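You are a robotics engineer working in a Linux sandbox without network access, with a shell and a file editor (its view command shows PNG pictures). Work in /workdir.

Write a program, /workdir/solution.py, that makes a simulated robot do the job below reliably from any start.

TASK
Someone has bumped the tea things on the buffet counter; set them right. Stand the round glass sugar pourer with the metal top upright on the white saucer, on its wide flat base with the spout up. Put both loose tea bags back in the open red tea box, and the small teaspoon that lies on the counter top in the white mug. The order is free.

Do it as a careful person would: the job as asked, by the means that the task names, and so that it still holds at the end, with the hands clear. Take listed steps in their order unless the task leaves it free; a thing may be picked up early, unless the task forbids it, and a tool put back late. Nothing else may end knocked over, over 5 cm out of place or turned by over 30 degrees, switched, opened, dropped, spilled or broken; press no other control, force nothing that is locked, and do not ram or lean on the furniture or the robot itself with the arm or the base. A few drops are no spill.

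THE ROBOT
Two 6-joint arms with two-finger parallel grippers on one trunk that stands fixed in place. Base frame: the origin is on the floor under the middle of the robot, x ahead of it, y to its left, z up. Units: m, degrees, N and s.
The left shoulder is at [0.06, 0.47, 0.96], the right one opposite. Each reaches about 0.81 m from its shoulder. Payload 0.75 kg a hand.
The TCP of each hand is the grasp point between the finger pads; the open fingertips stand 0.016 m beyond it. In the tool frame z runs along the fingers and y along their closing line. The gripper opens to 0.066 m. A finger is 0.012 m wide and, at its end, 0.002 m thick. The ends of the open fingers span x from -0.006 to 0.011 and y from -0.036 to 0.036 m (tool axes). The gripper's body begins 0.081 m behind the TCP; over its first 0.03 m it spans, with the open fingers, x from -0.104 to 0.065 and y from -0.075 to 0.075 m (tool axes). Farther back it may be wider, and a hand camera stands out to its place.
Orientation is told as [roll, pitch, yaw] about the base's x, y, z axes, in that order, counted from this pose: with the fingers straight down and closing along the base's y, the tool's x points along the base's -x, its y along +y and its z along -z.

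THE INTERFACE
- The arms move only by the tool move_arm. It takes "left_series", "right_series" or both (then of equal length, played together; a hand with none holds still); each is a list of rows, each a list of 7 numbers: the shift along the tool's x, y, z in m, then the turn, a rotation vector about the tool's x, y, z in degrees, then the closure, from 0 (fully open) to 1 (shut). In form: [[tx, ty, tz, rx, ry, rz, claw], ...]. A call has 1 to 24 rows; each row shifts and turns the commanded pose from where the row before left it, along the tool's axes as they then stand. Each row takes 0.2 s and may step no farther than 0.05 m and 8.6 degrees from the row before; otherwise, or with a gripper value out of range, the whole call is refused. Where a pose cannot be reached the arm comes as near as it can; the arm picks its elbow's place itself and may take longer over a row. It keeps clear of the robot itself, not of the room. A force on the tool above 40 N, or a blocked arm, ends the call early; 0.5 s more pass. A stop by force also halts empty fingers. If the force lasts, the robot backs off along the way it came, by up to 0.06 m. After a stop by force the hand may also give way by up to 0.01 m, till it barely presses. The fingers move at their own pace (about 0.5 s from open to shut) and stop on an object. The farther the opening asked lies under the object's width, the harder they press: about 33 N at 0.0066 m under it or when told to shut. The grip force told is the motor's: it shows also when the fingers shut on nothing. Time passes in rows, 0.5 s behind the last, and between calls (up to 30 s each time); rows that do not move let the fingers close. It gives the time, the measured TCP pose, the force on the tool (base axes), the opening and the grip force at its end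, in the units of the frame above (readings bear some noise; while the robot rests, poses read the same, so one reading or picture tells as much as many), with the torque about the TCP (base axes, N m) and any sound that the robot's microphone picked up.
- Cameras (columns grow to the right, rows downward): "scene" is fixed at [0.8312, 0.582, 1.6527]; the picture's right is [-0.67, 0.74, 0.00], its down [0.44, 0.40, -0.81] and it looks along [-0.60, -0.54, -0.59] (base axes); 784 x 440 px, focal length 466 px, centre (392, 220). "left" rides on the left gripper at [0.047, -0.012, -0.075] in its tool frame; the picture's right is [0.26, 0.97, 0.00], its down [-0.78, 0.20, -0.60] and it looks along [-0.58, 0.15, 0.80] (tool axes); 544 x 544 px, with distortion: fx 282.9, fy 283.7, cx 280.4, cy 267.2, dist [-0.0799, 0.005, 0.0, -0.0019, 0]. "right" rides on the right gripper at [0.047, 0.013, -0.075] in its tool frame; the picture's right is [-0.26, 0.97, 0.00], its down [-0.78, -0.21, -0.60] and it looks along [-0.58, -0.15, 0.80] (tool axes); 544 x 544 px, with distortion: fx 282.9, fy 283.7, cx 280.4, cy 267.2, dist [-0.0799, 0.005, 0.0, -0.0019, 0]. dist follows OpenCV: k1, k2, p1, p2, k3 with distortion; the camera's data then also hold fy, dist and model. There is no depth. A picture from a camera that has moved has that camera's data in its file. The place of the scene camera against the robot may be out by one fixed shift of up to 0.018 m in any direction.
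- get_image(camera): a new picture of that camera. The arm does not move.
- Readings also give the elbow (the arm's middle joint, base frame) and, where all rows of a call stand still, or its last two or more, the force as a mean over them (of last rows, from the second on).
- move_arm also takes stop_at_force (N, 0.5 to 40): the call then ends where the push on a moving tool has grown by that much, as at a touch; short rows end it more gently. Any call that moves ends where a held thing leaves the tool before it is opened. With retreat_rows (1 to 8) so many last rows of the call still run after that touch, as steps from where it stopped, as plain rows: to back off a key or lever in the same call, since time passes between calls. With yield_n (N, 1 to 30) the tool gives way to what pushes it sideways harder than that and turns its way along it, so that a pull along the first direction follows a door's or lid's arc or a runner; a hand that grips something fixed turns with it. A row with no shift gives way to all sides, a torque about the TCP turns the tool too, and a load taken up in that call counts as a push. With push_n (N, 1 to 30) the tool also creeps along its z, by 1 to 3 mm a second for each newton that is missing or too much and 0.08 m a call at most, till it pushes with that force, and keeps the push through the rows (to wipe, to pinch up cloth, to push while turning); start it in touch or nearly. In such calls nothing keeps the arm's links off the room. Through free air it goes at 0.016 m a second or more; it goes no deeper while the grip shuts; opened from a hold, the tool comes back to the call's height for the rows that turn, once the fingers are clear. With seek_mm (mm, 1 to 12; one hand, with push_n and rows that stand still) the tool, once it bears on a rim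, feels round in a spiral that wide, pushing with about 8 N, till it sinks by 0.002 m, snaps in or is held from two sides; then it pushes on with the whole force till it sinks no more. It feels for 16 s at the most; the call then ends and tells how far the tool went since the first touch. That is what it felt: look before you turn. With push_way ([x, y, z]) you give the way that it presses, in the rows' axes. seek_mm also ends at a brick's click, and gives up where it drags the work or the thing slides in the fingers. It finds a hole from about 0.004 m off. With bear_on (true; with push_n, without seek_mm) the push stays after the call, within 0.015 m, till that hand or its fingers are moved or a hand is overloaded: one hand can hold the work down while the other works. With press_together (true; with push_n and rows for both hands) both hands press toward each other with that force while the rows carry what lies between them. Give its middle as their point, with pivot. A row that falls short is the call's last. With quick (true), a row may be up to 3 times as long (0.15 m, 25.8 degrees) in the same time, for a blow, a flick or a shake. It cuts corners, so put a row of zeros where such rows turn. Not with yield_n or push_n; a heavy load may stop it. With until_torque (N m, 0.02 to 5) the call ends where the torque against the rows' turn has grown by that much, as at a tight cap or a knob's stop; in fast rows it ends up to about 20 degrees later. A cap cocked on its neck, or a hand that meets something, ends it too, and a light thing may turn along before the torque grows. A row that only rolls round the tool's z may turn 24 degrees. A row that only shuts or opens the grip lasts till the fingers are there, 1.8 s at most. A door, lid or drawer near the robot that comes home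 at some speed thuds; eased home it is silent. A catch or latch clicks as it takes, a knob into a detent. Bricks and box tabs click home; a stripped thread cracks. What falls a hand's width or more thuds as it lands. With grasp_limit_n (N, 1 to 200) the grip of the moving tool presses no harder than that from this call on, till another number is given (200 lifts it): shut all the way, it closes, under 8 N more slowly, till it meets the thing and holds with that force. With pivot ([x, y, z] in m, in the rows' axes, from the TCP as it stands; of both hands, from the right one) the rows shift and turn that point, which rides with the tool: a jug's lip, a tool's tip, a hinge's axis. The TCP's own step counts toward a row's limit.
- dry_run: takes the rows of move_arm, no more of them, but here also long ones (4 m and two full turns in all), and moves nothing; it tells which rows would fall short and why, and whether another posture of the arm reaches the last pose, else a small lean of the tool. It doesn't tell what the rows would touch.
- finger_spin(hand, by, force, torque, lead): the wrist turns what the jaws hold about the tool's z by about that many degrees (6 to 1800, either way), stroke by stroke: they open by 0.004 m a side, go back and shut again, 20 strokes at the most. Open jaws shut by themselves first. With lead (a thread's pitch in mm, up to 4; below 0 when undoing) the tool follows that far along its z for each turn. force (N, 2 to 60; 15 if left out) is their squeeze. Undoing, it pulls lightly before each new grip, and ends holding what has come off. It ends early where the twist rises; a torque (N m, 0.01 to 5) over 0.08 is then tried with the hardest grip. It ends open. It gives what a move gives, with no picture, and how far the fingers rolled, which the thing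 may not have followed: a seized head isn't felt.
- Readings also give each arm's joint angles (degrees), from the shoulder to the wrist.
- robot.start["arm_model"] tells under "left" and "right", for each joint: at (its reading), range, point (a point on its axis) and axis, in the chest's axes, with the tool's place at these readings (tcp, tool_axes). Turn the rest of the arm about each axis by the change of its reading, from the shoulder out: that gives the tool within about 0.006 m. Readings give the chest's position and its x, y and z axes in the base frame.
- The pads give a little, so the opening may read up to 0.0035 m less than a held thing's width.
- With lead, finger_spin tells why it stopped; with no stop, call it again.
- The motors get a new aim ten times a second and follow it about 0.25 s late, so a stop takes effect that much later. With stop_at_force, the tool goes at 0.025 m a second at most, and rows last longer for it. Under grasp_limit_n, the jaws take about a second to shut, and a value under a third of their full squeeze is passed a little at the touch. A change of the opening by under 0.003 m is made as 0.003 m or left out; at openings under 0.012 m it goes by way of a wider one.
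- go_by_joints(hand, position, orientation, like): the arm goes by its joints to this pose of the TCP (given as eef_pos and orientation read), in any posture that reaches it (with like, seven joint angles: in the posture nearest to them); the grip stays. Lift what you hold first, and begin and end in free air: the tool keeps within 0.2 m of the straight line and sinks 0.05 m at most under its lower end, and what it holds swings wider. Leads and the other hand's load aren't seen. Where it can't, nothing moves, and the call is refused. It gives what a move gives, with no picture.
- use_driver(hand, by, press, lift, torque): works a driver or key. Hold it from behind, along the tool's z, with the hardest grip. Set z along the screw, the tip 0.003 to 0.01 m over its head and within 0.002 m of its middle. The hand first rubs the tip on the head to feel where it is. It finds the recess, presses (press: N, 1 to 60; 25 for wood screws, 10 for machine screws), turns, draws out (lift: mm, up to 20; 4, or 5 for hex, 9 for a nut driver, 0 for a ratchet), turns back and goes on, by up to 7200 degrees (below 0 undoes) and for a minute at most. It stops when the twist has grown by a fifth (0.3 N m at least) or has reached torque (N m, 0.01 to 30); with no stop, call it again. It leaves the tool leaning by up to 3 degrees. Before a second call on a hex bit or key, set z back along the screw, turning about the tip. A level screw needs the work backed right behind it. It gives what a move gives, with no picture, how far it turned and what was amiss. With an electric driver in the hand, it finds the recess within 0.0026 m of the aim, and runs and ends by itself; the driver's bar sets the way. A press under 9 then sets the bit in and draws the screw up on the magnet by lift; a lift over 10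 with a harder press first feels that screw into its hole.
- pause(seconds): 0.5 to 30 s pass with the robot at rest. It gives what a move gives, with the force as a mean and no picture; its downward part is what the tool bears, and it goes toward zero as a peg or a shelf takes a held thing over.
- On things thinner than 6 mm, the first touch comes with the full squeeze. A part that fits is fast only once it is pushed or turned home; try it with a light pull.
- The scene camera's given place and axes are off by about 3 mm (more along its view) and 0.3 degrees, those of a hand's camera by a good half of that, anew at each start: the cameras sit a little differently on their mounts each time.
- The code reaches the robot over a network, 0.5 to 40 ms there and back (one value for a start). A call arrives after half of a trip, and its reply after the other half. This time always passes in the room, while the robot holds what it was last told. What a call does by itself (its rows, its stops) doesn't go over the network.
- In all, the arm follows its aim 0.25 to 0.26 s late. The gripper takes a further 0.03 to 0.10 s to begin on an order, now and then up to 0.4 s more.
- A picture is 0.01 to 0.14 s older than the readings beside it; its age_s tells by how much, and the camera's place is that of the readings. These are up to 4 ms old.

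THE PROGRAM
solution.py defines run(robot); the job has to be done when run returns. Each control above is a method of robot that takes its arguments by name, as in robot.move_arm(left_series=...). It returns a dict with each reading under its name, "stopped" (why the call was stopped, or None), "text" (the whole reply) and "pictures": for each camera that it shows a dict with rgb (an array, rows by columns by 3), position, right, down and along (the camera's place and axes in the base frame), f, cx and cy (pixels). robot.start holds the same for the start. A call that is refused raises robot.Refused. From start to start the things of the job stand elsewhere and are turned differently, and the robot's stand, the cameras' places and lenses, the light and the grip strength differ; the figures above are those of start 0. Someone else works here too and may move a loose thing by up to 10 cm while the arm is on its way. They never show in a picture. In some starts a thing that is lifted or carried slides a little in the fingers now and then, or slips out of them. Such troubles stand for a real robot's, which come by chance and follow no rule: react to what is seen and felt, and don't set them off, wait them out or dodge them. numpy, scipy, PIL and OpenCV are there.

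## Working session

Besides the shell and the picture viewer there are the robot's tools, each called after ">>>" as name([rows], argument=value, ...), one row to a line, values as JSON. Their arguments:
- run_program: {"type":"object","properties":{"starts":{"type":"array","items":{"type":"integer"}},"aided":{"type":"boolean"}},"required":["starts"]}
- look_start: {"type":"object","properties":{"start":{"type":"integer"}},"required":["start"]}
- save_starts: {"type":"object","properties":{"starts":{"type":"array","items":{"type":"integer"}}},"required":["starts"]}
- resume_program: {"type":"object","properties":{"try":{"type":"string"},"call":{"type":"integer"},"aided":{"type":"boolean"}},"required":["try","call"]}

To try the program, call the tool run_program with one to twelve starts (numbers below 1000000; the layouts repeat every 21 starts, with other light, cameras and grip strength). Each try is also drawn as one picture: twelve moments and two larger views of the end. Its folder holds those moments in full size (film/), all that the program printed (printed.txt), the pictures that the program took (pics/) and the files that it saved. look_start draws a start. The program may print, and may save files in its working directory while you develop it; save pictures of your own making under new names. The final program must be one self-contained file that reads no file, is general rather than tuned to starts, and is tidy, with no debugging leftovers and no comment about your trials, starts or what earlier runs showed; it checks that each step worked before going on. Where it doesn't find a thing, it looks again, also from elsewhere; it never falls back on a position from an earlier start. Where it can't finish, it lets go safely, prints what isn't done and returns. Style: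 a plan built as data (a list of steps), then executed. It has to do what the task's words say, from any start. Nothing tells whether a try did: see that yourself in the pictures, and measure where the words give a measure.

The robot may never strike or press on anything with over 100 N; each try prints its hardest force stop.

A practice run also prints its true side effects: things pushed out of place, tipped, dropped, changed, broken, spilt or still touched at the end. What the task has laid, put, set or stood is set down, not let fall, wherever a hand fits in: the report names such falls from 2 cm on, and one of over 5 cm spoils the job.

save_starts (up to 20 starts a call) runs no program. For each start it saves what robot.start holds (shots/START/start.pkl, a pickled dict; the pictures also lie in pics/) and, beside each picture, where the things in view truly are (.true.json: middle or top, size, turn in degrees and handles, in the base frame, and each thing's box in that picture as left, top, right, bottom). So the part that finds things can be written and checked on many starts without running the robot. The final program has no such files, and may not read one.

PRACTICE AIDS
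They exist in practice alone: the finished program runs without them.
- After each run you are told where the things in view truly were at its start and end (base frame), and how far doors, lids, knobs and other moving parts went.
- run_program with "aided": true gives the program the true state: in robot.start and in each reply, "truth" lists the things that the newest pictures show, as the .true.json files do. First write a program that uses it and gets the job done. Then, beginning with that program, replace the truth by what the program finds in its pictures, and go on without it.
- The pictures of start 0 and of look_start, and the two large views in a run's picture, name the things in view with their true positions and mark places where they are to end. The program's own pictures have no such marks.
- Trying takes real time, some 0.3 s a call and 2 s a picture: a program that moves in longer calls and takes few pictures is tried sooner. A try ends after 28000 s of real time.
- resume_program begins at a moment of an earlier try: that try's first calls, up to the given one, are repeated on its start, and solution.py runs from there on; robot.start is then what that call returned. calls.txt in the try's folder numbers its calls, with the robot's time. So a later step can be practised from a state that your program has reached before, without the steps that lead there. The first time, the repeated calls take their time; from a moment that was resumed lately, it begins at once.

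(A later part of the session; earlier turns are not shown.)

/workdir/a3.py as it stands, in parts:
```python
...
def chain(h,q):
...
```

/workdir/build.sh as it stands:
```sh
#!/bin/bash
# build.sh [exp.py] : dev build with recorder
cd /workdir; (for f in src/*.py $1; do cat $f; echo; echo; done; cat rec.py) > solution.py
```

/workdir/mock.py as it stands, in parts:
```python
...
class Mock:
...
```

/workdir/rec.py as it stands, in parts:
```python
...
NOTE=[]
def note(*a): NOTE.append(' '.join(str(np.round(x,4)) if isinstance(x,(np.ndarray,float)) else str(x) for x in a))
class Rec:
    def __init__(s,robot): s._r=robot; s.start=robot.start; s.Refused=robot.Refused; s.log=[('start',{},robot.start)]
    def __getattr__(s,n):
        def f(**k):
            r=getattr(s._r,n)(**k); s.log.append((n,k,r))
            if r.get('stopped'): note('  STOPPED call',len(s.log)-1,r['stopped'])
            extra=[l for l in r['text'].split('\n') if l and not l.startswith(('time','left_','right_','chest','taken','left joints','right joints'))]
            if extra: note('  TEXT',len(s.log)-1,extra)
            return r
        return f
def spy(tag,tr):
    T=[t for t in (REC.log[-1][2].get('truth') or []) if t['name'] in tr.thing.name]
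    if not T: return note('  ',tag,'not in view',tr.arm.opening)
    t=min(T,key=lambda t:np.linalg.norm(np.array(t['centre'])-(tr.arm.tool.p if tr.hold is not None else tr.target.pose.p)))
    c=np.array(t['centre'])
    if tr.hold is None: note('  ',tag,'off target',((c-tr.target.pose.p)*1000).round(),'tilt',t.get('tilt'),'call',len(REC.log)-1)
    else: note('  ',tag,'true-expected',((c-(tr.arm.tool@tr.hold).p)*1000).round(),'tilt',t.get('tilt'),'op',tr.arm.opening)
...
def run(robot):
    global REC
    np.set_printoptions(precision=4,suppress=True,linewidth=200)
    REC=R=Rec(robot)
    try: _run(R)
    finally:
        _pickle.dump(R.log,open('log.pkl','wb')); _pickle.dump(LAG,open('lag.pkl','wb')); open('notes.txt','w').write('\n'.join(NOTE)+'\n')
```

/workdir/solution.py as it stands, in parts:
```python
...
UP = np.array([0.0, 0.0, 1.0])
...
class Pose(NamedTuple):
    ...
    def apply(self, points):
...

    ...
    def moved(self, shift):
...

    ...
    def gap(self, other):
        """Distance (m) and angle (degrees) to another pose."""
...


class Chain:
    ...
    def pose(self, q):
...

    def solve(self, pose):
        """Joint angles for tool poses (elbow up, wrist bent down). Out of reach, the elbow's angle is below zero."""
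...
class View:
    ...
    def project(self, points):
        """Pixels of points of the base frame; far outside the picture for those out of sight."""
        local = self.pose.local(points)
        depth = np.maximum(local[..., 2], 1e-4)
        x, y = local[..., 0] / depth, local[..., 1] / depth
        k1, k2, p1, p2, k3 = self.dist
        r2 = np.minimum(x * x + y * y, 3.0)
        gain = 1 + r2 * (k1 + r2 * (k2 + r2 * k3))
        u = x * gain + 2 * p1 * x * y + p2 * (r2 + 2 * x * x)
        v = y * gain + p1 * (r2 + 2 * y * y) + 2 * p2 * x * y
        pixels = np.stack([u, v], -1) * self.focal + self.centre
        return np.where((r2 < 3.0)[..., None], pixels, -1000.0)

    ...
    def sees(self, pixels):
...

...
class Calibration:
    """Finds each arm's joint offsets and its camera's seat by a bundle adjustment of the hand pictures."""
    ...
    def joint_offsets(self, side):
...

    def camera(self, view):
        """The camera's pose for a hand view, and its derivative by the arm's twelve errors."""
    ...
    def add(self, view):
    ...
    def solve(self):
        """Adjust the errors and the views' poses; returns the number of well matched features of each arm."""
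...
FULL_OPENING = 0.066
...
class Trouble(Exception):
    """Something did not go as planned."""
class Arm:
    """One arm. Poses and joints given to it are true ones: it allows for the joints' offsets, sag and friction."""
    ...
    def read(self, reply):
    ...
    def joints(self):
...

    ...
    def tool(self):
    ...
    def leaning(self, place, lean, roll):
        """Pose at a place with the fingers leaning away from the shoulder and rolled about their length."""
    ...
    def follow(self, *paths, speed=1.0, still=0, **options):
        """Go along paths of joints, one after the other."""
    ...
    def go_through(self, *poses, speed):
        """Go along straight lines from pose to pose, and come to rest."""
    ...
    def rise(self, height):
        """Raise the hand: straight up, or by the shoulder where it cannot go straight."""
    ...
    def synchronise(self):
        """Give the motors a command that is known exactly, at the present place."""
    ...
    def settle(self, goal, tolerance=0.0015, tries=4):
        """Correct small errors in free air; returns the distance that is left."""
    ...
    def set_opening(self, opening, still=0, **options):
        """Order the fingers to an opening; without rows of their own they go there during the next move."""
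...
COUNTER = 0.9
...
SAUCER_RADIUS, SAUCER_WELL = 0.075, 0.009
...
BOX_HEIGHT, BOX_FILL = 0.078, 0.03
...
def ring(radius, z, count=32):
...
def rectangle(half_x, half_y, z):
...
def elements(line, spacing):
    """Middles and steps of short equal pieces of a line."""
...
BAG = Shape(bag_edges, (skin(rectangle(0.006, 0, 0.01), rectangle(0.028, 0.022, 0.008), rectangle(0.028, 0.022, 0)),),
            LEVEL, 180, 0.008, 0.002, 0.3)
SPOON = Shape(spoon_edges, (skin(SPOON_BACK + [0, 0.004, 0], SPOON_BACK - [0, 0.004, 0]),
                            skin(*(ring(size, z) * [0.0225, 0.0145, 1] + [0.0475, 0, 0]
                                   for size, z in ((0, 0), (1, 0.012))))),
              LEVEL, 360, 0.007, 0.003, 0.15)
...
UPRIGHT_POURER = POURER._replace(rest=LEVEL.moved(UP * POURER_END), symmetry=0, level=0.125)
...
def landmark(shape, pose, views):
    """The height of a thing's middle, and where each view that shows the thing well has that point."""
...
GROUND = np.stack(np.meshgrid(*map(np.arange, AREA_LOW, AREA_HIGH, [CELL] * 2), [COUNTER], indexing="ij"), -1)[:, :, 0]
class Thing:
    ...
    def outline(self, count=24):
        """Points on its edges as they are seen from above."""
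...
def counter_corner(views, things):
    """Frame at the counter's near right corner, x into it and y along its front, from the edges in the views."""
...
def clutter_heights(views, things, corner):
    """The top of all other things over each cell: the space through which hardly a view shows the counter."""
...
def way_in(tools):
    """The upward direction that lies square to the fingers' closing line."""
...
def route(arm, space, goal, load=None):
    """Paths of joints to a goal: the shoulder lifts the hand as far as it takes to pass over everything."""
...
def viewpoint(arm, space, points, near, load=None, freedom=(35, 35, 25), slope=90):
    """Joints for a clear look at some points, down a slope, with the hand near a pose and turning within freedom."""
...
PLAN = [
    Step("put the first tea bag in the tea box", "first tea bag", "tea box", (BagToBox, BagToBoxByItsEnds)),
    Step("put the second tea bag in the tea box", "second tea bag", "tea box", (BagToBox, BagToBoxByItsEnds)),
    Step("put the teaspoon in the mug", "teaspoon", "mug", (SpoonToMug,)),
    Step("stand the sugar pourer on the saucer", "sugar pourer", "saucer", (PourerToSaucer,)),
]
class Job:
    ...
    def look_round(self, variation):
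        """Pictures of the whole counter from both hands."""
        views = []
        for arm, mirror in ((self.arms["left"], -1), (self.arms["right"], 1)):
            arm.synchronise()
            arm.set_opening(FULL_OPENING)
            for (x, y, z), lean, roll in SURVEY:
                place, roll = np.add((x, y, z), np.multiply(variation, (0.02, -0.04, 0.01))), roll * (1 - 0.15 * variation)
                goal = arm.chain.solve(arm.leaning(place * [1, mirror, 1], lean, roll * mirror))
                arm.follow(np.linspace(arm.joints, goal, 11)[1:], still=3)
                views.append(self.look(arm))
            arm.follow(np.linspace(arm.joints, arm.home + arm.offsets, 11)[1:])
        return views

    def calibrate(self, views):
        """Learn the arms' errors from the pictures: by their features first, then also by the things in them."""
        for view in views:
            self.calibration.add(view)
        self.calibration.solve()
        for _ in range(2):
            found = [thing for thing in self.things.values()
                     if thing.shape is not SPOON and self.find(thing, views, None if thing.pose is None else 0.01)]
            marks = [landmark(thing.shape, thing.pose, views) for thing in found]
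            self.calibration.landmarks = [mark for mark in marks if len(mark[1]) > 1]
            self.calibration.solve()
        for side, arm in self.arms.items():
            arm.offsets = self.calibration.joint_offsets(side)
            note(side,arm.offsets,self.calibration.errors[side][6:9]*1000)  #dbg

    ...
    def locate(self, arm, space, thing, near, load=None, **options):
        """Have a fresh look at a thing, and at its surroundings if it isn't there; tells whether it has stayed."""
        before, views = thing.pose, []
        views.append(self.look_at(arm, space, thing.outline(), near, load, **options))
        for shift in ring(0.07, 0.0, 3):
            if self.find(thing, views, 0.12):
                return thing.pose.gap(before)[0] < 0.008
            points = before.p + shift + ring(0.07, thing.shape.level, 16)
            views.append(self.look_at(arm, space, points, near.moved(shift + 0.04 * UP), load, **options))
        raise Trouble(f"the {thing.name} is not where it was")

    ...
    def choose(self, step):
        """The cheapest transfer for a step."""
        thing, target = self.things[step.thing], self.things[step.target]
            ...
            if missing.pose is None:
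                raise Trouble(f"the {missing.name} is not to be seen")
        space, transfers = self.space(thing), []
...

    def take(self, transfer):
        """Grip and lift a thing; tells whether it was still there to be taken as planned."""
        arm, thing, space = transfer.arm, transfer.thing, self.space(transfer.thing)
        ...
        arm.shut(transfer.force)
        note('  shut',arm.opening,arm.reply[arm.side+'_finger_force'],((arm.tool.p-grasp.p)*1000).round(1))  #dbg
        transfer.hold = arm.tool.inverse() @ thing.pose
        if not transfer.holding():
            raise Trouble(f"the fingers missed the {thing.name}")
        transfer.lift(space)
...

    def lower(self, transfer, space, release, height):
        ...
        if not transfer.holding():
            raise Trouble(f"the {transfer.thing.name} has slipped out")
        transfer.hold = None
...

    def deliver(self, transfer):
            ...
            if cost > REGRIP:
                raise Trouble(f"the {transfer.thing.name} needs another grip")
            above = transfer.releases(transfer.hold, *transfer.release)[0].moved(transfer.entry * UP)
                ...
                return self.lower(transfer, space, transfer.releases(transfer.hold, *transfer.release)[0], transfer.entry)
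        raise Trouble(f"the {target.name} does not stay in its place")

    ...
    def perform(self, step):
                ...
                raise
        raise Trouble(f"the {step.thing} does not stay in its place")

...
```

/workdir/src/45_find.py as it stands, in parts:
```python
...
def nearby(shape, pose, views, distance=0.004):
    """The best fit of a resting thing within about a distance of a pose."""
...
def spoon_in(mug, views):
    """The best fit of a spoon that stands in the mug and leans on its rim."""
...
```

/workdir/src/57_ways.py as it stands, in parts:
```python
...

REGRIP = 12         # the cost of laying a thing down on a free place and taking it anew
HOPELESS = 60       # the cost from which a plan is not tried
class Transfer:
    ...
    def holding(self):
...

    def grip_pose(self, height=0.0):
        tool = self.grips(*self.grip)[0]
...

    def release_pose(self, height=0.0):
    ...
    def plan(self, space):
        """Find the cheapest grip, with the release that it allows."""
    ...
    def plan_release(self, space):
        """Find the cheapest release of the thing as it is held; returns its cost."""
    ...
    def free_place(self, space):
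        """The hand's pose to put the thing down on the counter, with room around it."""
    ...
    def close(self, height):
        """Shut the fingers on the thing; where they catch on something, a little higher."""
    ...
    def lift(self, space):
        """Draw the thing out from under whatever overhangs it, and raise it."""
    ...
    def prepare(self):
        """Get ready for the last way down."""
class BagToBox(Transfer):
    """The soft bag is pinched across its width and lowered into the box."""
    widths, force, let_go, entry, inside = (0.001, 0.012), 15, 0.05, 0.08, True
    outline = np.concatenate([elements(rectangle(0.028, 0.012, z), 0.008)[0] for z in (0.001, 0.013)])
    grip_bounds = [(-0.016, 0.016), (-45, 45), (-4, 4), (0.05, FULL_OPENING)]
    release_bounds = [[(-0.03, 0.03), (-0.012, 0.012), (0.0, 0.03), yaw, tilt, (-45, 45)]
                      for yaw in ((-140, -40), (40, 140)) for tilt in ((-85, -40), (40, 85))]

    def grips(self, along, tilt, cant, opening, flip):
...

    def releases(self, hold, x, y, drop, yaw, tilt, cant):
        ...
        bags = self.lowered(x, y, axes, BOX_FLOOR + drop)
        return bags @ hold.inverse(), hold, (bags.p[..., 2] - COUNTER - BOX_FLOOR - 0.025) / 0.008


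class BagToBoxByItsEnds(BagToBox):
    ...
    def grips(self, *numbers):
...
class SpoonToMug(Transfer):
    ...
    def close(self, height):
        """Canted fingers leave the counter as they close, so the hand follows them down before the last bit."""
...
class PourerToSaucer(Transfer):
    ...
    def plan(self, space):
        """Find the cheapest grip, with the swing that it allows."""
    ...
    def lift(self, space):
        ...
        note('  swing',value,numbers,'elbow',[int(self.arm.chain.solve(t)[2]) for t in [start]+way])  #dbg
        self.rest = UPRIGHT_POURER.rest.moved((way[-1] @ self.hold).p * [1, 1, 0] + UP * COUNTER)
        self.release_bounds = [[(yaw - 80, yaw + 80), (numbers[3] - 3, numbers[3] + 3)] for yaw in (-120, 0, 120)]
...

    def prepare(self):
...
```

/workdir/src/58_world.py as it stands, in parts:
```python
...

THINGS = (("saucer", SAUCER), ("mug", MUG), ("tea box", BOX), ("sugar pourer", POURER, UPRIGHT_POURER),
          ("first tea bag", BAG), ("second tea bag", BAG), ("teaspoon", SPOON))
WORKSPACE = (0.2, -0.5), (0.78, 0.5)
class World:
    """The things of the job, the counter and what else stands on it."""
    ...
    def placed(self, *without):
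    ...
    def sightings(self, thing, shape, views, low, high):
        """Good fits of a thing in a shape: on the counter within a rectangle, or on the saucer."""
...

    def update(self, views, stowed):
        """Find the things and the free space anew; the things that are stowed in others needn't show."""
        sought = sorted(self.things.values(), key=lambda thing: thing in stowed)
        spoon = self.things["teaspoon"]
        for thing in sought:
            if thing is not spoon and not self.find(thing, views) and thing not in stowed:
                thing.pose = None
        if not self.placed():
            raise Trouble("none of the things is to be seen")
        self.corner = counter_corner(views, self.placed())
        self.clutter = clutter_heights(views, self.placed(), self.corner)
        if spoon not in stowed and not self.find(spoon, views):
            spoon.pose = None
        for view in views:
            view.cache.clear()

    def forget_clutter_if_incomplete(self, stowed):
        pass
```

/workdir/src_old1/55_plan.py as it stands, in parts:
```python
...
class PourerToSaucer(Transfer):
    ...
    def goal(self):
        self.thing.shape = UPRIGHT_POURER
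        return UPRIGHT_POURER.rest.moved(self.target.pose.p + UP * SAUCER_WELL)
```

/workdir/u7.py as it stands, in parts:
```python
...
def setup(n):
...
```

```bash
cd /workdir && python3 - <<'E'
f='src/58_world.py'; s=open(f).read()
s=s[:s.index('    def update(self')]+'''    def update(self, views, stowed):
        """Find the things and the free space anew. Things that are stowed needn't show."""
        if any(thing.pose is None and thing not in stowed for thing in self.things.values()):
            self.clutter = np.zeros(GROUND.shape[:2])
        spoon = self.things["teaspoon"]
        for thing in sorted(self.things.values(), key=lambda thing: thing in stowed):
            if thing is not spoon and not self.find(thing, views) and thing not in stowed:
                thing.pose = None
        if not self.placed():
            raise Trouble("none of the things is to be seen")
        self.corner = counter_corner(views, self.placed())
        self.clutter = clutter_heights(views, self.placed(), self.corner)
        if spoon not in stowed and not self.find(spoon, views):
            spoon.pose = None

    def bag_is_in(self, bag, box, views):
        """A bag sinks out of sight in the box: it counts as inside if the box stands and no bag has come to lie by it."""
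        bag.pose = None
        if not self.find(box, views, 0.03):
            return False
        return not any(self.sightings(bag, BAG, views, box.pose.p[:2] - 0.13, box.pose.p[:2] + 0.13))

    def spoon_is_in(self, spoon, mug, views):
        self.find(mug, views, 0.03)
        find = spoon_in(mug.pose, views)
        note('  spoon in mug',find.score)  #dbg
        spoon.pose = find.pose
        return find.score > RAISED_SPOON.enough

    def pourer_is_on(self, pourer, saucer, views):
        pourer.shape, pourer.pose = UPRIGHT_POURER, UPRIGHT_POURER.rest.moved(saucer.pose.p + UP * SAUCER_WELL)
        self.find(saucer, views, 0.03)
        return self.find(pourer, views, 0.05) and self.pourer_stands()

    def pourer_stands(self):
        """Whether the pourer was last seen upright in the middle of the saucer."""
        pourer, saucer = self.things["sugar pourer"], self.things["saucer"]
        return (pourer.shape is UPRIGHT_POURER and pourer.pose is not None and saucer.pose is not None
                and np.linalg.norm((pourer.pose.p - saucer.pose.p)[:2]) < 0.02)
'''
open(f,'w').write(s)
f='src/57_ways.py'; s=open(f).read()
s=s.replace("        self.rest = UPRIGHT_POURER.rest.moved((way[-1]","        self.thing.shape = UPRIGHT_POURER\n        self.rest = UPRIGHT_POURER.rest.moved((way[-1]")
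open(f,'w').write(s)
E
cat > src/60_job.py <<'E'
# ---------------------------------------------------------------- the job

class Goal(NamedTuple):
    """What a step is to bring about, and how that is seen."""
    target: str
    reached: callable       # World's test, given the thing, the target and some views
    sights: np.ndarray      # the points to look at for it, in the target's frame
    slope: float            # how steeply to look down at them


class Step(NamedTuple):
    text: str
    thing: str
    ways: tuple
    goal: Goal


IN_BOX = Goal("tea box", World.bag_is_in, np.r_[elements(rectangle(0.064, 0.025, BOX_HEIGHT), 0.025)[0],
                                                elements(rectangle(0.1, 0.07, 0), 0.05)[0]], 90)
IN_MUG = Goal("mug", World.spoon_is_in, np.r_[ring(0.05, 0.13, 10), ring(0.02, 0.02, 10)], 90)
ON_SAUCER = Goal("saucer", World.pourer_is_on, np.r_[ring(0.06, 0.02, 10), ring(0.03, 0.14, 10)], 45)

PLAN = [
    Step("put the first tea bag in the tea box", "first tea bag", (BagToBox, BagToBoxByItsEnds), IN_BOX),
    Step("put the second tea bag in the tea box", "second tea bag", (BagToBox, BagToBoxByItsEnds), IN_BOX),
    Step("put the teaspoon in the mug", "teaspoon", (SpoonToMug,), IN_MUG),
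    Step("stand the sugar pourer on the saucer", "sugar pourer", (PourerToSaucer,), ON_SAUCER),
]
# Places of the right hand for the survey, with its lean and roll; the left hand's are their mirror image.
SURVEY = (((0.42, -0.38, 1.15), 40, -150), ((0.50, -0.20, 1.15), 25, -150), ((0.38, -0.12, 1.15), 20, -70),
          ((0.32, -0.16, 1.15), 5, 30), ((0.25, -0.18, 1.16), 50, 130), ((0.40, 0.0, 1.18), 45, 150),
          ((0.50, -0.20, 1.15), 30, 150))
TRIES = 5           # for each step
FAULTS = (Trouble, ValueError, cv2.error)


class Job:
    def __init__(self, robot):
        self.arms = {side: Arm(robot, side) for side in ("left", "right")}
        self.calibration = Calibration({side: arm.chain for side, arm in self.arms.items()})
        self.calibrated = False
        self.world = World()
        self.done = set()                                       # names of the things that are in their places
        self.faults = {step.thing: [] for step in PLAN}         # what went wrong with each thing

    # ---- looking

    def look(self, arm, load=None):
        view = arm.look(load)
        view.pose = self.calibration.camera(view)[0]
        return view

    def look_round(self, variation):
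        """Pictures of the whole counter from both hands."""
        views = []
        for arm, mirror in ((self.arms["left"], -1), (self.arms["right"], 1)):
            arm.synchronise()
            arm.set_opening(FULL_OPENING)
            for place, lean, roll in SURVEY:
                place = np.add(place, np.multiply(variation, (0.02, -0.04, 0.01))) * [1, mirror, 1]
                goal = arm.chain.solve(arm.leaning(place, lean, roll * mirror * (1 - 0.15 * variation)))
                arm.follow(np.linspace(arm.joints, goal, 11)[1:], still=3)
                views.append(self.look(arm))
            arm.follow(np.linspace(arm.joints, arm.home + arm.offsets, 11)[1:])
        return views

    def calibrate(self, views):
        """Learn the arms' errors from the pictures: by their features first, then also by the things in them."""
        for view in views:
            self.calibration.add(view)
        matches = self.calibration.solve()
        note('matches',matches)  #dbg
        if min(matches.values()) < 60:
            raise Trouble("the hand cameras' pictures do not match")
        for _ in range(2):
            found = [thing for thing in self.world.things.values() if thing.shape is not SPOON
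                     and self.world.find(thing, views, None if thing.pose is None else 0.01)]
            marks = [landmark(thing.shape, thing.pose, views) for thing in found]
            self.calibration.landmarks = [mark for mark in marks if len(mark[1]) > 1]
            self.calibration.solve()
        for side, arm in self.arms.items():
            arm.offsets = self.calibration.joint_offsets(side)
            note(side,arm.offsets,self.calibration.errors[side][6:9]*1000)  #dbg
        self.calibrated = True

    def survey(self, variation):
        """Look over the counter: where the things are, and whether what was done still holds."""
        things = self.world.things
        self.park()
        views = self.look_round(variation)
        try:
            if not self.calibrated:
                self.calibrate(views)
            self.world.update(views, [things[name] for name in self.done])
        finally:
            for view in views:
                view.cache.clear()
        self.done -= {name for name, thing in things.items() if thing.shape is BAG and thing.pose is not None}
        self.done = self.done | {"sugar pourer"} if self.world.pourer_stands() else self.done - {"sugar pourer"}

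    def look_at(self, arm, space, points, near, load=None, **options):
        goal = viewpoint(arm, space, points, near, load, **options)
        arm.follow(*route(arm, space, goal, load), still=3, speed=1 if load is None else 0.6)
        return self.look(arm, load)

    def locate(self, arm, space, thing, near, load=None, **options):
        """Have a fresh look at a thing, and at its surroundings if it isn't there; tells whether it has stayed."""
        before = thing.pose
        views = [self.look_at(arm, space, thing.outline(), near, load, **options)]
        shifts = list(ring(0.07, 0.0, 3)[:3])
        while not self.world.find(thing, views, 0.12):
            if not shifts:
                raise Trouble(f"the {thing.name} is not where it was")
            shift = shifts.pop()
            points = before.p + shift + ring(0.07, thing.shape.level, 16)
            views.append(self.look_at(arm, space, points, near.moved(shift + 0.04 * UP), load, **options))
        return thing.pose.gap(before)[0] < 0.008

    def confirm(self, arm, thing, load=None):
        """Whether a thing is still in its place, as far as the hand sees it from where it is."""
        view = self.look(arm, load)
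        if view.sees(view.project(thing.outline())).mean() < 0.45:
            note('  confirm',thing.name,'out of sight')  #dbg
            return True
        find = nearby(thing.shape, thing.pose, [view], 0.002)
        note('  confirm',thing.name,find.score,np.array(find.pose.gap(thing.pose)))  #dbg
        return find.score > thing.shape.enough * 0.8 and find.pose.gap(thing.pose)[0] < 0.005

    def check(self, step, arm):
        """Whether a step has worked, by a look at its target and, in doubt, another from elsewhere."""
        thing, target = self.world.things[step.thing], self.world.things[step.goal.target]
        space, near = self.world.space(), arm.tool
        arm.set_opening(FULL_OPENING)
        for shift, slope in (((0, 0, 0), step.goal.slope), ((-0.03, 0, 0.05), step.goal.slope - 12)):
            view = self.look_at(arm, space, target.pose.apply(step.goal.sights), near.moved(shift), slope=slope)
            if step.goal.reached(self.world, thing, target, [view]):
                return True
        return False

    # ---- moving a thing

    def choose(self, step, *without):
        """The cheapest transfer for a step, if need be as if some other things were gone."""
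        thing, target = self.world.things[step.thing], self.world.things[step.goal.target]
        for missing in (thing, target):
            if missing.pose is None:
                raise Trouble(f"the {missing.name} is not to be seen")
        space, middle, transfers = self.world.space(thing, *without), (thing.pose.p + target.pose.p) / 2, []
        arms = sorted(self.arms.values(), key=lambda arm: np.linalg.norm(middle - arm.chain.shoulder))
        for arm, way in itertools.product(arms, step.ways):
            transfers.append(way(arm, thing, target, REGRIP * (1 + len(self.faults[step.thing]))).plan(space))
            note(' plan',arm.side,way.__name__,round(transfers[-1].cost,1),np.array(transfers[-1].grip).round(3),len(without))  #dbg
            if transfers[-1].cost < EASY:
                break
        return min(transfers, key=lambda transfer: transfer.cost)

    def bring(self, arm, space, goal, load=None):
        arm.follow(*route(arm, space, arm.chain.solve(goal), load), speed=0.7 if load is None else 0.5, still=2)
        arm.settle(goal, 0.0025)

    def take(self, transfer):
        """Grip and lift a thing; tells whether it was still there to be taken as planned."""
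        arm, thing, space = transfer.arm, transfer.thing, self.world.space(transfer.thing)
        height, wary = transfer.clearance, True
        while height > transfer.clearance - 0.004:
            arm.set_opening(FULL_OPENING)
            if not self.locate(arm, space, thing, transfer.grip_pose(0.06)):
                return False
            arm.set_opening(transfer.grips(*transfer.grip)[1])
            self.bring(arm, space, transfer.grip_pose(transfer.hover))
            if wary and not self.confirm(arm, thing):
                wary = False
                continue
            arm.go_through(transfer.grip_pose(0.012), speed=0.25)
            arm.settle(transfer.grip_pose(0.012))
            arm.go_through(transfer.grip_pose(height), speed=0.12)
            note('  down',((arm.tool.p-transfer.grip_pose().p)*1000).round(1),arm.force,int(arm.joints[2]))  #dbg
            transfer.close(height)
            note('  shut',arm.opening,arm.reply[arm.side+'_finger_force'],((arm.tool.p-transfer.grip_pose().p)*1000).round(1))  #dbg
            if transfer.holding():
                transfer.lift(space)
                spy('lifted',transfer,self.look(arm))  #dbg
                return True
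            self.let_go(transfer)
            height -= 0.0015
        thing.doubts.append(thing.pose.p)
        raise Trouble(f"the fingers missed the {thing.name}")

    def set_down(self, transfer, release):
        """Lower the thing to a pose of the hand, let go and rise."""
        arm = transfer.arm
        transfer.prepare()
        arm.go_through(release.moved(-transfer.sink * UP), speed=0.2)
        note('  set',((arm.tool.p-release.p)*1000).round(1),arm.opening,arm.force)  #dbg
        spy('set',transfer,self.look(arm))  #dbg
        if not transfer.holding():
            raise Trouble(f"the {transfer.thing.name} has slipped out")
        transfer.thing.pose, transfer.hold = release @ transfer.hold, None
        arm.set_opening(transfer.let_go, still=4)
        arm.rise(0.07)

    def deliver(self, transfer):
        arm, target, wary = transfer.arm, transfer.target, True
        for _ in range(4):
            space, load = self.world.space(transfer.thing), transfer.load()
            cost = transfer.plan_release(space)
            note('  release',round(cost,1),transfer.release.round(3))  #dbg
            if cost > transfer.regrip + 1:
                raise Trouble(f"the {transfer.thing.name} needs another grip")
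            if self.locate(arm, space, target, transfer.release_pose(transfer.entry), load, freedom=transfer.freedom):
                self.bring(arm, space, transfer.release_pose(transfer.entry), load)
                spy('above',transfer,self.look(arm))  #dbg
                if not transfer.holding():
                    raise Trouble(f"the {transfer.thing.name} has slipped out")
                if not wary or self.confirm(arm, target, load):
                    return self.set_down(transfer, transfer.release_pose())
                wary = False
        raise Trouble(f"the {target.name} does not stay in its place")

    def let_go(self, transfer):
        """Open the fingers and draw them back."""
        arm, transfer.hold = transfer.arm, None
        arm.set_opening(max(transfer.let_go, arm.opening), still=3)
        arm.rise(0.05, way_in(arm.tool))

    def back_off(self, transfer):
        """Put down what the hand holds, on a free place or else right below it, and get clear."""
        arm = transfer.arm
        if transfer.rest is not None and transfer.hold is not None:
            transfer.thing.pose = None
            arm.shut(transfer.force)
        for _ in range(3):
            if transfer.rest is not None and transfer.holding():
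                with contextlib.suppress(Trouble):
                    space = self.world.space(transfer.thing)
                    place = transfer.free_place(space)
                    self.bring(arm, space, place.moved(0.03 * UP), transfer.load())
                    self.set_down(transfer, place)
        if transfer.rest is not None and transfer.holding():
            with contextlib.suppress(Trouble):
                arm.go_through(arm.tool.moved(UP * (COUNTER - arm.tool.apply(transfer.load())[:, 2].min())), speed=0.1)
        with contextlib.suppress(Trouble):
            self.let_go(transfer)

    def perform(self, step, transfer):
        """Do a step, planning anew when its thing has been moved."""
        for _ in range(3):
            if transfer.cost > HOPELESS:
                raise Trouble(f"no hand gets at the {step.thing}")
            self.park(but=transfer.arm)
            try:
                if not self.take(transfer):
                    transfer = self.choose(step)
                    continue
                self.deliver(transfer)
            except FAULTS as fault:
                note('TROUBLE',fault,len(transfer.arm.robot.log))  #dbg
                lost_over_target = transfer.over_target()
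                self.back_off(transfer)
                if not lost_over_target or transfer.thing.pose is not None:
                    raise
            reached = self.check(step, transfer.arm)  #dbg
            spy('after',transfer)  #dbg
            if not reached:  #dbg
            #FINAL if not self.check(step, transfer.arm):
                raise Trouble(f"the {step.thing} is not seen at the {step.goal.target}")
            return self.done.add(step.thing)
        raise Trouble(f"the {step.thing} does not stay in its place")

    def park(self, but=None):
        for arm in self.arms.values():
            if arm is not but and np.abs(arm.reading - arm.home).max() > 10:
                home = arm.home + arm.offsets
                arm.follow(*([[home]] if self.world.corner is None else route(arm, self.world.space(), home)))

    # ---- the plan

    def pending(self):
        """The steps that are left; those that have failed again and again come last."""
        steps = [step for step in PLAN if step.thing not in self.done and len(self.faults[step.thing]) < TRIES]
        return sorted(steps, key=lambda step: len(self.faults[step.thing]) // 2)

    def work(self, steps):
        """Do steps in their order, till one fails. A thing that the others hem in is taken after them."""
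        put_off = set()
        while steps:
            step = steps.pop(0)
            note(step.text,len(self.arms['left'].robot.log))  #dbg
            others = [self.world.things[other.thing] for other in steps]
            try:
                transfer = self.choose(step)
                if (others and step.thing not in put_off and transfer.cost > EASY + 3
                        and self.choose(step, *others).cost < transfer.cost - 5):
                    put_off.add(step.thing)
                    steps.append(step)
                else:
                    self.perform(step, transfer)
            except FAULTS as fault:
                note('FAULT',fault)  #dbg
                if not isinstance(fault,Trouble): import traceback; note(traceback.format_exc())  #dbg
                return self.faults[step.thing].append(fault)


def run(robot):
    job = Job(robot)
    failed_surveys = []
    for count in range(TRIES * len(PLAN)):
        try:
            job.survey(count % 2)
        except FAULTS as fault:
            note('FAULT survey',fault)  #dbg
            if not isinstance(fault,Trouble): import traceback; note(traceback.format_exc())  #dbg
            failed_surveys.append(fault)
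            if len(failed_surveys) < 3:
                continue
            break
        if not job.pending():
            break
        job.work(job.pending())
    with contextlib.suppress(*FAULTS):
        job.park()
    for step in PLAN:
        if step.thing not in job.done:
            reasons = job.faults[step.thing] or failed_surveys or ["it did not hold"]
            print(f"Not done: {step.text} ({reasons[-1]}).")
E
python3 - <<'E'
f='/workdir/src/57_ways.py'; s=open(f).read()
s=s.replace("REGRIP = 12 ","EASY = 7            # the cost below which no better plan is sought\nREGRIP = 12 ")
s=s.replace('''    def grip_pose(self''','''    def over_target(self):
        return self.hold is not None and np.linalg.norm(((self.arm.tool @ self.hold).p - self.target.pose.p)[:2]) < 0.06

    def grip_pose(self''')
open(f,'w').write(s)
f='/workdir/rec.py'; s=open(f).read()
s=s.replace("def spy(tag,tr):","def spy(tag,tr,view=None):")
s=s.replace("            return r\n        return f","""            watch(r,len(s.log)-1)
            return r
        return f
WHERE={}
def watch(r,call):
    for t in r.get('truth') or []:
        if t['name']=='tea bag' or 'centre' not in t: continue
        c=np.array(t['centre']); o=WHERE.get((t['name'])); 
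        if sum(u['name']==t['name'] for u in r['truth'])>1: continue
        if o is not None and np.linalg.norm(c-o)>.012 and t['name'] in ('saucer','mug','tea box','sugar pourer','teaspoon') and abs(c[2]-o[2])<.003 and c[2]<.96: note('  MOVED',t['name'],((c-o)*1000).round(),'call',call)
        WHERE[t['name']]=c""")
s=s.replace("open('notes.txt','w')","import resource; note('rss',resource.getrusage(0).ru_maxrss//1000,'cpu',int(_time.process_time())); open('notes.txt','w')")
s=s.replace("def note(*a): NOTE.append(' '.join(str(np.round(x,4)) if isinstance(x,(np.ndarray,float)) else str(x) for x in a))","def note(*a):\n    NOTE.append(' '.join(str(np.round(x,4)) if isinstance(x,(np.ndarray,float)) else str(x) for x in a)); open('notes.txt','a').write(NOTE[-1]+'\\n')")
open(f,'w').write(s)
E
cat > dry.py <<'E'
"""dry.py N..: the whole job kinematically on layout N with perception bypassed."""
import sys,runpy,pickle,os,glob,mock,numpy as np,time
for n in sys.argv[1:]:
    S=runpy.run_path('/workdir/solution.py'); S=S['run'].__globals__; J=S['Job']
    import u7
    V,DD,th,C,h=u7.setup(int(n)+100 if int(n)<100 else int(n))
    def survey(s,v):
        w=s.world
        if w.corner is not None: return
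        bags=iter(('first tea bag','second tea bag'))
        for t in th: w.things[next(bags) if t.name=='tea bag' else t.name].pose=S['Pose'](*t.pose)
        w.corner,w.clutter=S['Pose'](*C),h
        for k,a in s.arms.items(): a.offsets=np.degrees(DD['errors'][k][:6]); a.synchronise()
        if os.environ.get('ONLY'): s.done|={k for k in s.faults if os.environ['ONLY'] not in k}; [setattr(w.things[k],'pose',None) for k in s.done if 'bag' in k or 'spoon' in k]
    J.survey=survey; S['World'].find=lambda s,*a,**k:True; J.confirm=lambda *a:True
    S['World'].sightings=lambda *a:[]; S['spoon_in']=lambda m,v:S['Find'](1,S['Pose'](m.p+[0,0,.075],S['rot_y'](90)))
    S['Transfer'].holding=lambda s:s.hold is not None; S['spy']=lambda *a:None
    osh=S['Arm'].shut
    def shut(s,f): osh(s,f); s.opening=.054 if f in(6,20) else .005; s.claw=1-s.opening/.066
    S['Arm'].shut=shut
    log=pickle.load(open('/workdir/runs/019_start31/log.pkl','rb')); d=f'/tmp/mock{n}'; os.makedirs(d,exist_ok=True); os.chdir(d); t0=time.time()
    try: S['run'](mock.Mock(S,log,0,True))
    finally:
        os.chdir('/workdir'); keep=os.environ.get('G','plan|release|swing|TROUBLE|FAULT|route|viewpoint|free|escape|rror').split('|')
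        print(f'== {n} {time.time()-t0:.0f}s\n'+'\n'.join(l for l in open(d+'/notes.txt').read().split('\n') if any(k in l for k in keep)),flush=True)
E
./build.sh && export OMP_NUM_THREADS=1 OPENBLAS_NUM_THREADS=1 && (python3 dry.py 24 > /tmp/o1.txt 2>&1 & python3 dry.py 30 > /tmp/o2.txt 2>&1; wait); cat /tmp/o1.txt /tmp/o2.txt | sed 's/  */ /g' | cut -c1-160
```

```text
== 24 60s
 plan left BagToBox 9.8 [ 0.016 39.509 -0.453 0.065 180. ] 0
 plan left BagToBoxByItsEnds 23.4 [ 0.002 28.019 3.951 0.066 0. ] 0
 plan right BagToBox 316.9 [ 0.009 44.608 -3.999 0.065 180. ] 0
 plan right BagToBoxByItsEnds 28.7 [ 0.002 42.244 3.967 0.066 180. ] 0
 release 7.6 [ 0.03 0.006 0.03 133.403 -70.551 -3.913]
 plan left BagToBox 10.8 [ 0.014 31.974 1.187 0.066 0. ] 0
 plan left BagToBoxByItsEnds 20.1 [0.001 9.735 0.041 0.066 0. ] 0
 plan right BagToBox 528.2 [ 0.015 -20.412 -3.989 0.066 0. ] 0
 plan right BagToBoxByItsEnds 208.5 [ 0.002 44.994 -2.822 0.066 180. ] 0
 plan left BagToBox 10.8 [ 0.014 31.974 1.187 0.066 0. ] 2
 plan left BagToBoxByItsEnds 20.1 [0.001 9.735 0.041 0.066 0. ] 2
 plan right BagToBox 528.2 [ 0.015 -20.412 -3.989 0.066 0. ] 2
 plan right BagToBoxByItsEnds 208.5 [ 0.002 44.994 -2.822 0.066 180. ] 2
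 release 9.7 [ -0.005 0.01 0.03 72.957 -51.436 26.671]
 plan right SpoonToMug 3.2 [ -0.041 -35.71 -1.754 0.03 180. ] 0
 escape [-0.01 0.0001 0.002 ] 2.1653 4.9067
 release 1.4 [ -0.013 0.007 0.004 -129.651 -11.341 2.048]
 plan right PourerToSaucer 16.0 [ 0.046 -23.882 -23.177 0.003 -76.2 0. ] 0
 plan left PourerToSaucer 52.0 [ 0.052 28.022 -39.075 0.003 81.05 180. ] 0
 swing 2.249 [ 0.0272 -0.0157 -0.0084 -40.1352 -19.7721] elbow [51, 50, 50, 52, 57, 64]
 release 0.5 [ 56.726 -39.179]
 viewpoint 8.7124 [-0.1188 0.0107 0.0085 5.3263 2.9657 0.0537]
== 30 89s
 plan left BagToBox 8.8 [ 0.015 23.758 1.842 0.065 0. ] 0
 plan left BagToBoxByItsEnds 20.2 [-0. -1.052 0.475 0.066 0. ] 0
 plan right BagToBox 13.7 [ 0.013 44.993 -0.47 0.066 180. ] 0
 plan right BagToBoxByItsEnds 177.1 [ 0.002 44.759 3.999 0.066 180. ] 0
 release 7.0 [ 0.008 -0.006 0.029 -57.09 -83.259 9.072]
 viewpoint 7.7215 [ -0.04 0.0763 0.0038 -15.1951 21.0599 -4.3076]
 plan left BagToBox 14.3 [ 0.01 44.968 -1.863 0.066 180. ] 0
 plan left BagToBoxByItsEnds 20.5 [ -0.001 30.206 0.301 0.066 180. ] 0
 plan right BagToBox 535.1 [ -0.016 -44.95 -3.962 0.05 0. ] 0
 plan right BagToBoxByItsEnds 355.0 [ 0.002 44.95 -3.941 0.066 180. ] 0
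 plan left BagToBox 14.3 [ 0.01 44.968 -1.863 0.066 180. ] 2
 plan left BagToBoxByItsEnds 20.5 [ -0.001 30.206 0.301 0.066 180. ] 2
 plan right BagToBox 535.1 [ -0.016 -44.95 -3.962 0.05 0. ] 2
 plan right BagToBoxByItsEnds 355.0 [ 0.002 44.95 -3.941 0.066 180. ] 2
 release 28.9 [ -0.005 -0.011 0.029 -86.325 -68.645 43.487]
TROUBLE the second tea bag needs another grip 33
FAULT the second tea bag needs another grip
 plan left BagToBox 8.0 [ 0.016 25.282 0.431 0.065 0. ] 0
 plan left BagToBoxByItsEnds 32.4 [ 0.002 26.043 0.396 0.066 0. ] 0
 plan right BagToBox 470.1 [ -0.003 44.955 -3.995 0.064 180. ] 0
 plan right BagToBoxByItsEnds 198.9 [ 0.002 44.985 3.981 0.066 180. ] 0
 release 6.9 [ 0.009 -0.006 0.028 -55.382 -84.962 9.427]
 viewpoint 7.5768 [-0.0408 0.1013 0.0111 -3.1996 16.9641 5.8504]
 plan right SpoonToMug 17.3 [ 0.012 33.768 1.543 0.03 180. ] 0
 plan left SpoonToMug 268.9 [ 0.014 10.7 13.997 0.016 0. ] 0
 plan right SpoonToMug 17.3 [ 0.012 33.768 1.543 0.03 180. ] 1
 plan left SpoonToMug 268.9 [ 0.014 10.7 13.997 0.016 0. ] 1
 escape [-0.0433 -0.025 0.002 ] 8.2745 18.9657
 release 63.8 [ 0.013 0.009 0.016 144.587 -24.905 -19.32 ]
TROUBLE the teaspoon needs another grip 78
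FAULT the teaspoon needs another grip
 plan right SpoonToMug 6.8 [ -0.038 3.976 8.251 0.03 180. ] 0
 release 2.1 [ 0.007 0.006 0.004 149.655 -17.586 -1.711]
 plan right PourerToSaucer 9.0 [ 0.049 -11.017 -32.507 0.007 46.451 0. ] 0
 plan left PourerToSaucer 47.6 [ 0.056 44.514 -32.443 0.003 33.748 180. ] 0
 swing 2.5754 [ 0.023 -0.0351 -0.0104 -45.6787 -38.3533] elbow [55, 57, 51, 52, 61, 75]
 release 0.6 [ 75.109 -42.691]
 viewpoint 9.2356 [-0.1197 -0.0801 0.0007 14.1541 2.5308 -2.7235]
```

```bash
cd /workdir
python3 - <<'E'
f='/workdir/src/57_ways.py'; s=open(f).read()
s=s.replace("(-0.012, 0.012), (0.0, 0.03), yaw","(-0.012, 0.012), (0.0, 0.04), yaw")
s=s.replace("(bags.p[..., 2] - COUNTER - BOX_FLOOR - 0.025) / 0.008","(bags.p[..., 2] - COUNTER - 0.055) / 0.005")
s=s.replace("15, 0.05, 0.08, True","15, 0.05, 0.065, True")
open(f,'w').write(s)
E
./build.sh && G='plan|release|swing|TROUBLE|FAULT|route|rror' timeout 570 bash -c 'export OMP_NUM_THREADS=1 OPENBLAS_NUM_THREADS=1; python3 dry.py 21 22 23 24 25 26 > /tmp/o1.txt 2>&1 & python3 dry.py 27 28 29 30 31 32 > /tmp/o2.txt 2>&1; wait'
cat > dsum.py <<'E'
import sys,re
for f in sys.argv[1:]:
    out=''
    for l in open(f):
        w=l.replace('[',' ').replace(']',' ').replace(',',' ').split()
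        if not w: continue
        if w[0]=='==': out+='\n'+w[1]+' '+w[2]+':'
        elif w[0]=='plan':
            if float(w[3])<40: out+=' '+w[1][0]+{'BagToBox':'B','BagToBoxByItsEnds':'E','SpoonToMug':'S','PourerToSaucer':'P'}[w[2]]+('*' if w[-1]!='0' else '')+w[3]
        elif w[0]=='release': out+=' r'+w[1]+('(%d)'%(float(w[4])*1000) if len(w)>6 else '')+' |'
        elif w[0]=='swing': out+=' sw%.1f el%d'%(float(w[1]),min(map(int,w[-6:])))
        elif w[0]!='FAULT' or 'grip' not in l: out+=' <'+l.strip()[:60]+'>'
    print(out)
E
python3 dsum.py /tmp/o1.txt /tmp/o2.txt
```

```text
21 29s: lB4.0 r2.7(12) | lB3.7 r1.7(3) | rS5.2 r1.6(4) | rP7.2 lP6.2 sw1.2 el55 r0.8 |
22 25s: lB2.9 r1.5(2) | lB2.5 r1.2(0) | rS2.4 r1.5(4) | lP5.6 sw1.7 el53 r0.8 |
23 39s: lB7.6 r5.4(28) | lB6.5 r5.6(29) | rS2.2 r1.5(4) | rP6.7 sw2.0 el53 r0.7 |
24 57s: lB8.1 lE21.0 rE28.7 r7.4(39) | lB7.4 lE16.3 r6.1(37) | rS3.2 r1.4(4) | rP16.0 sw2.2 el50 r0.5 |
25 57s: lB11.0 lE22.8 rB24.5 lB*11.0 lE*22.8 rB*24.5 r7.2(40) | lB6.7 r5.2(33) | rS5.0 r3.8(12) | rP5.1 sw1.3 el53 r0.5 |
26 148s: lB10.8 lE36.6 rE21.3 lB*10.8 lE*36.6 rE*21.3 r8.9(40) | lE20.5 lE*20.5 r31.1(1) | <TROUBLE the second tea bag needs another grip 34> lB33.0 lE32.3 lB*33.0 lE*32.3 r34.1(1) | <TROUBLE the second tea bag needs another grip 52> rS3.4 r1.4(4) | rP6.7 sw1.9 el53 r0.5 | lE38.2 r29.7(0) |

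27 89s: lB10.2 lE32.0 rB16.2 rE18.5 lB*10.2 lE*32.0 rB*16.5 rE*18.4 r8.1(40) | lB10.2 lE20.3 rE33.5 lB*10.2 lE*20.3 rE*33.5 r7.9(40) | rS4.9 r2.2(4) | rP4.5 sw1.5 el54 r0.5 |
28 24s: lB4.9 r3.4(25) | lB3.1 r1.7(6) | rS1.9 r1.6(4) | lP2.4 sw1.1 el55 r0.7 |
29 73s: lB8.5 lE20.0 rB12.1 rE17.5 r6.4(37) | lB19.6 lE20.3 lB*19.6 lE*20.3 r6.3(39) | rS1.9 r1.6(4) | rP12.8 sw1.3 el55 r0.3 |
30 93s: lB7.8 lE20.2 rB13.7 r6.5(39) | lB12.2 lE20.5 lB*12.2 lE*20.5 r8.0(27) | rS17.3 rS*17.3 r63.8(16) | <TROUBLE the teaspoon needs another grip 58> rS6.8 r2.1(4) | rP9.0 sw2.6 el51 r0.6 |
31 23s: lB2.1 r0.6(0) | lB2.0 r0.8(0) | rS2.7 r1.5(4) | lP1.6 sw0.8 el55 r0.6 |
32 76s: lB10.6 lE31.4 rE30.1 lB*8.4 lE*31.4 rE*30.1 r9.0(23) | lB8.7 lE20.1 rE23.0 r6.1(40) | rS2.9 r1.5(4) | rP23.5 sw2.4 el53 r0.6 |
```

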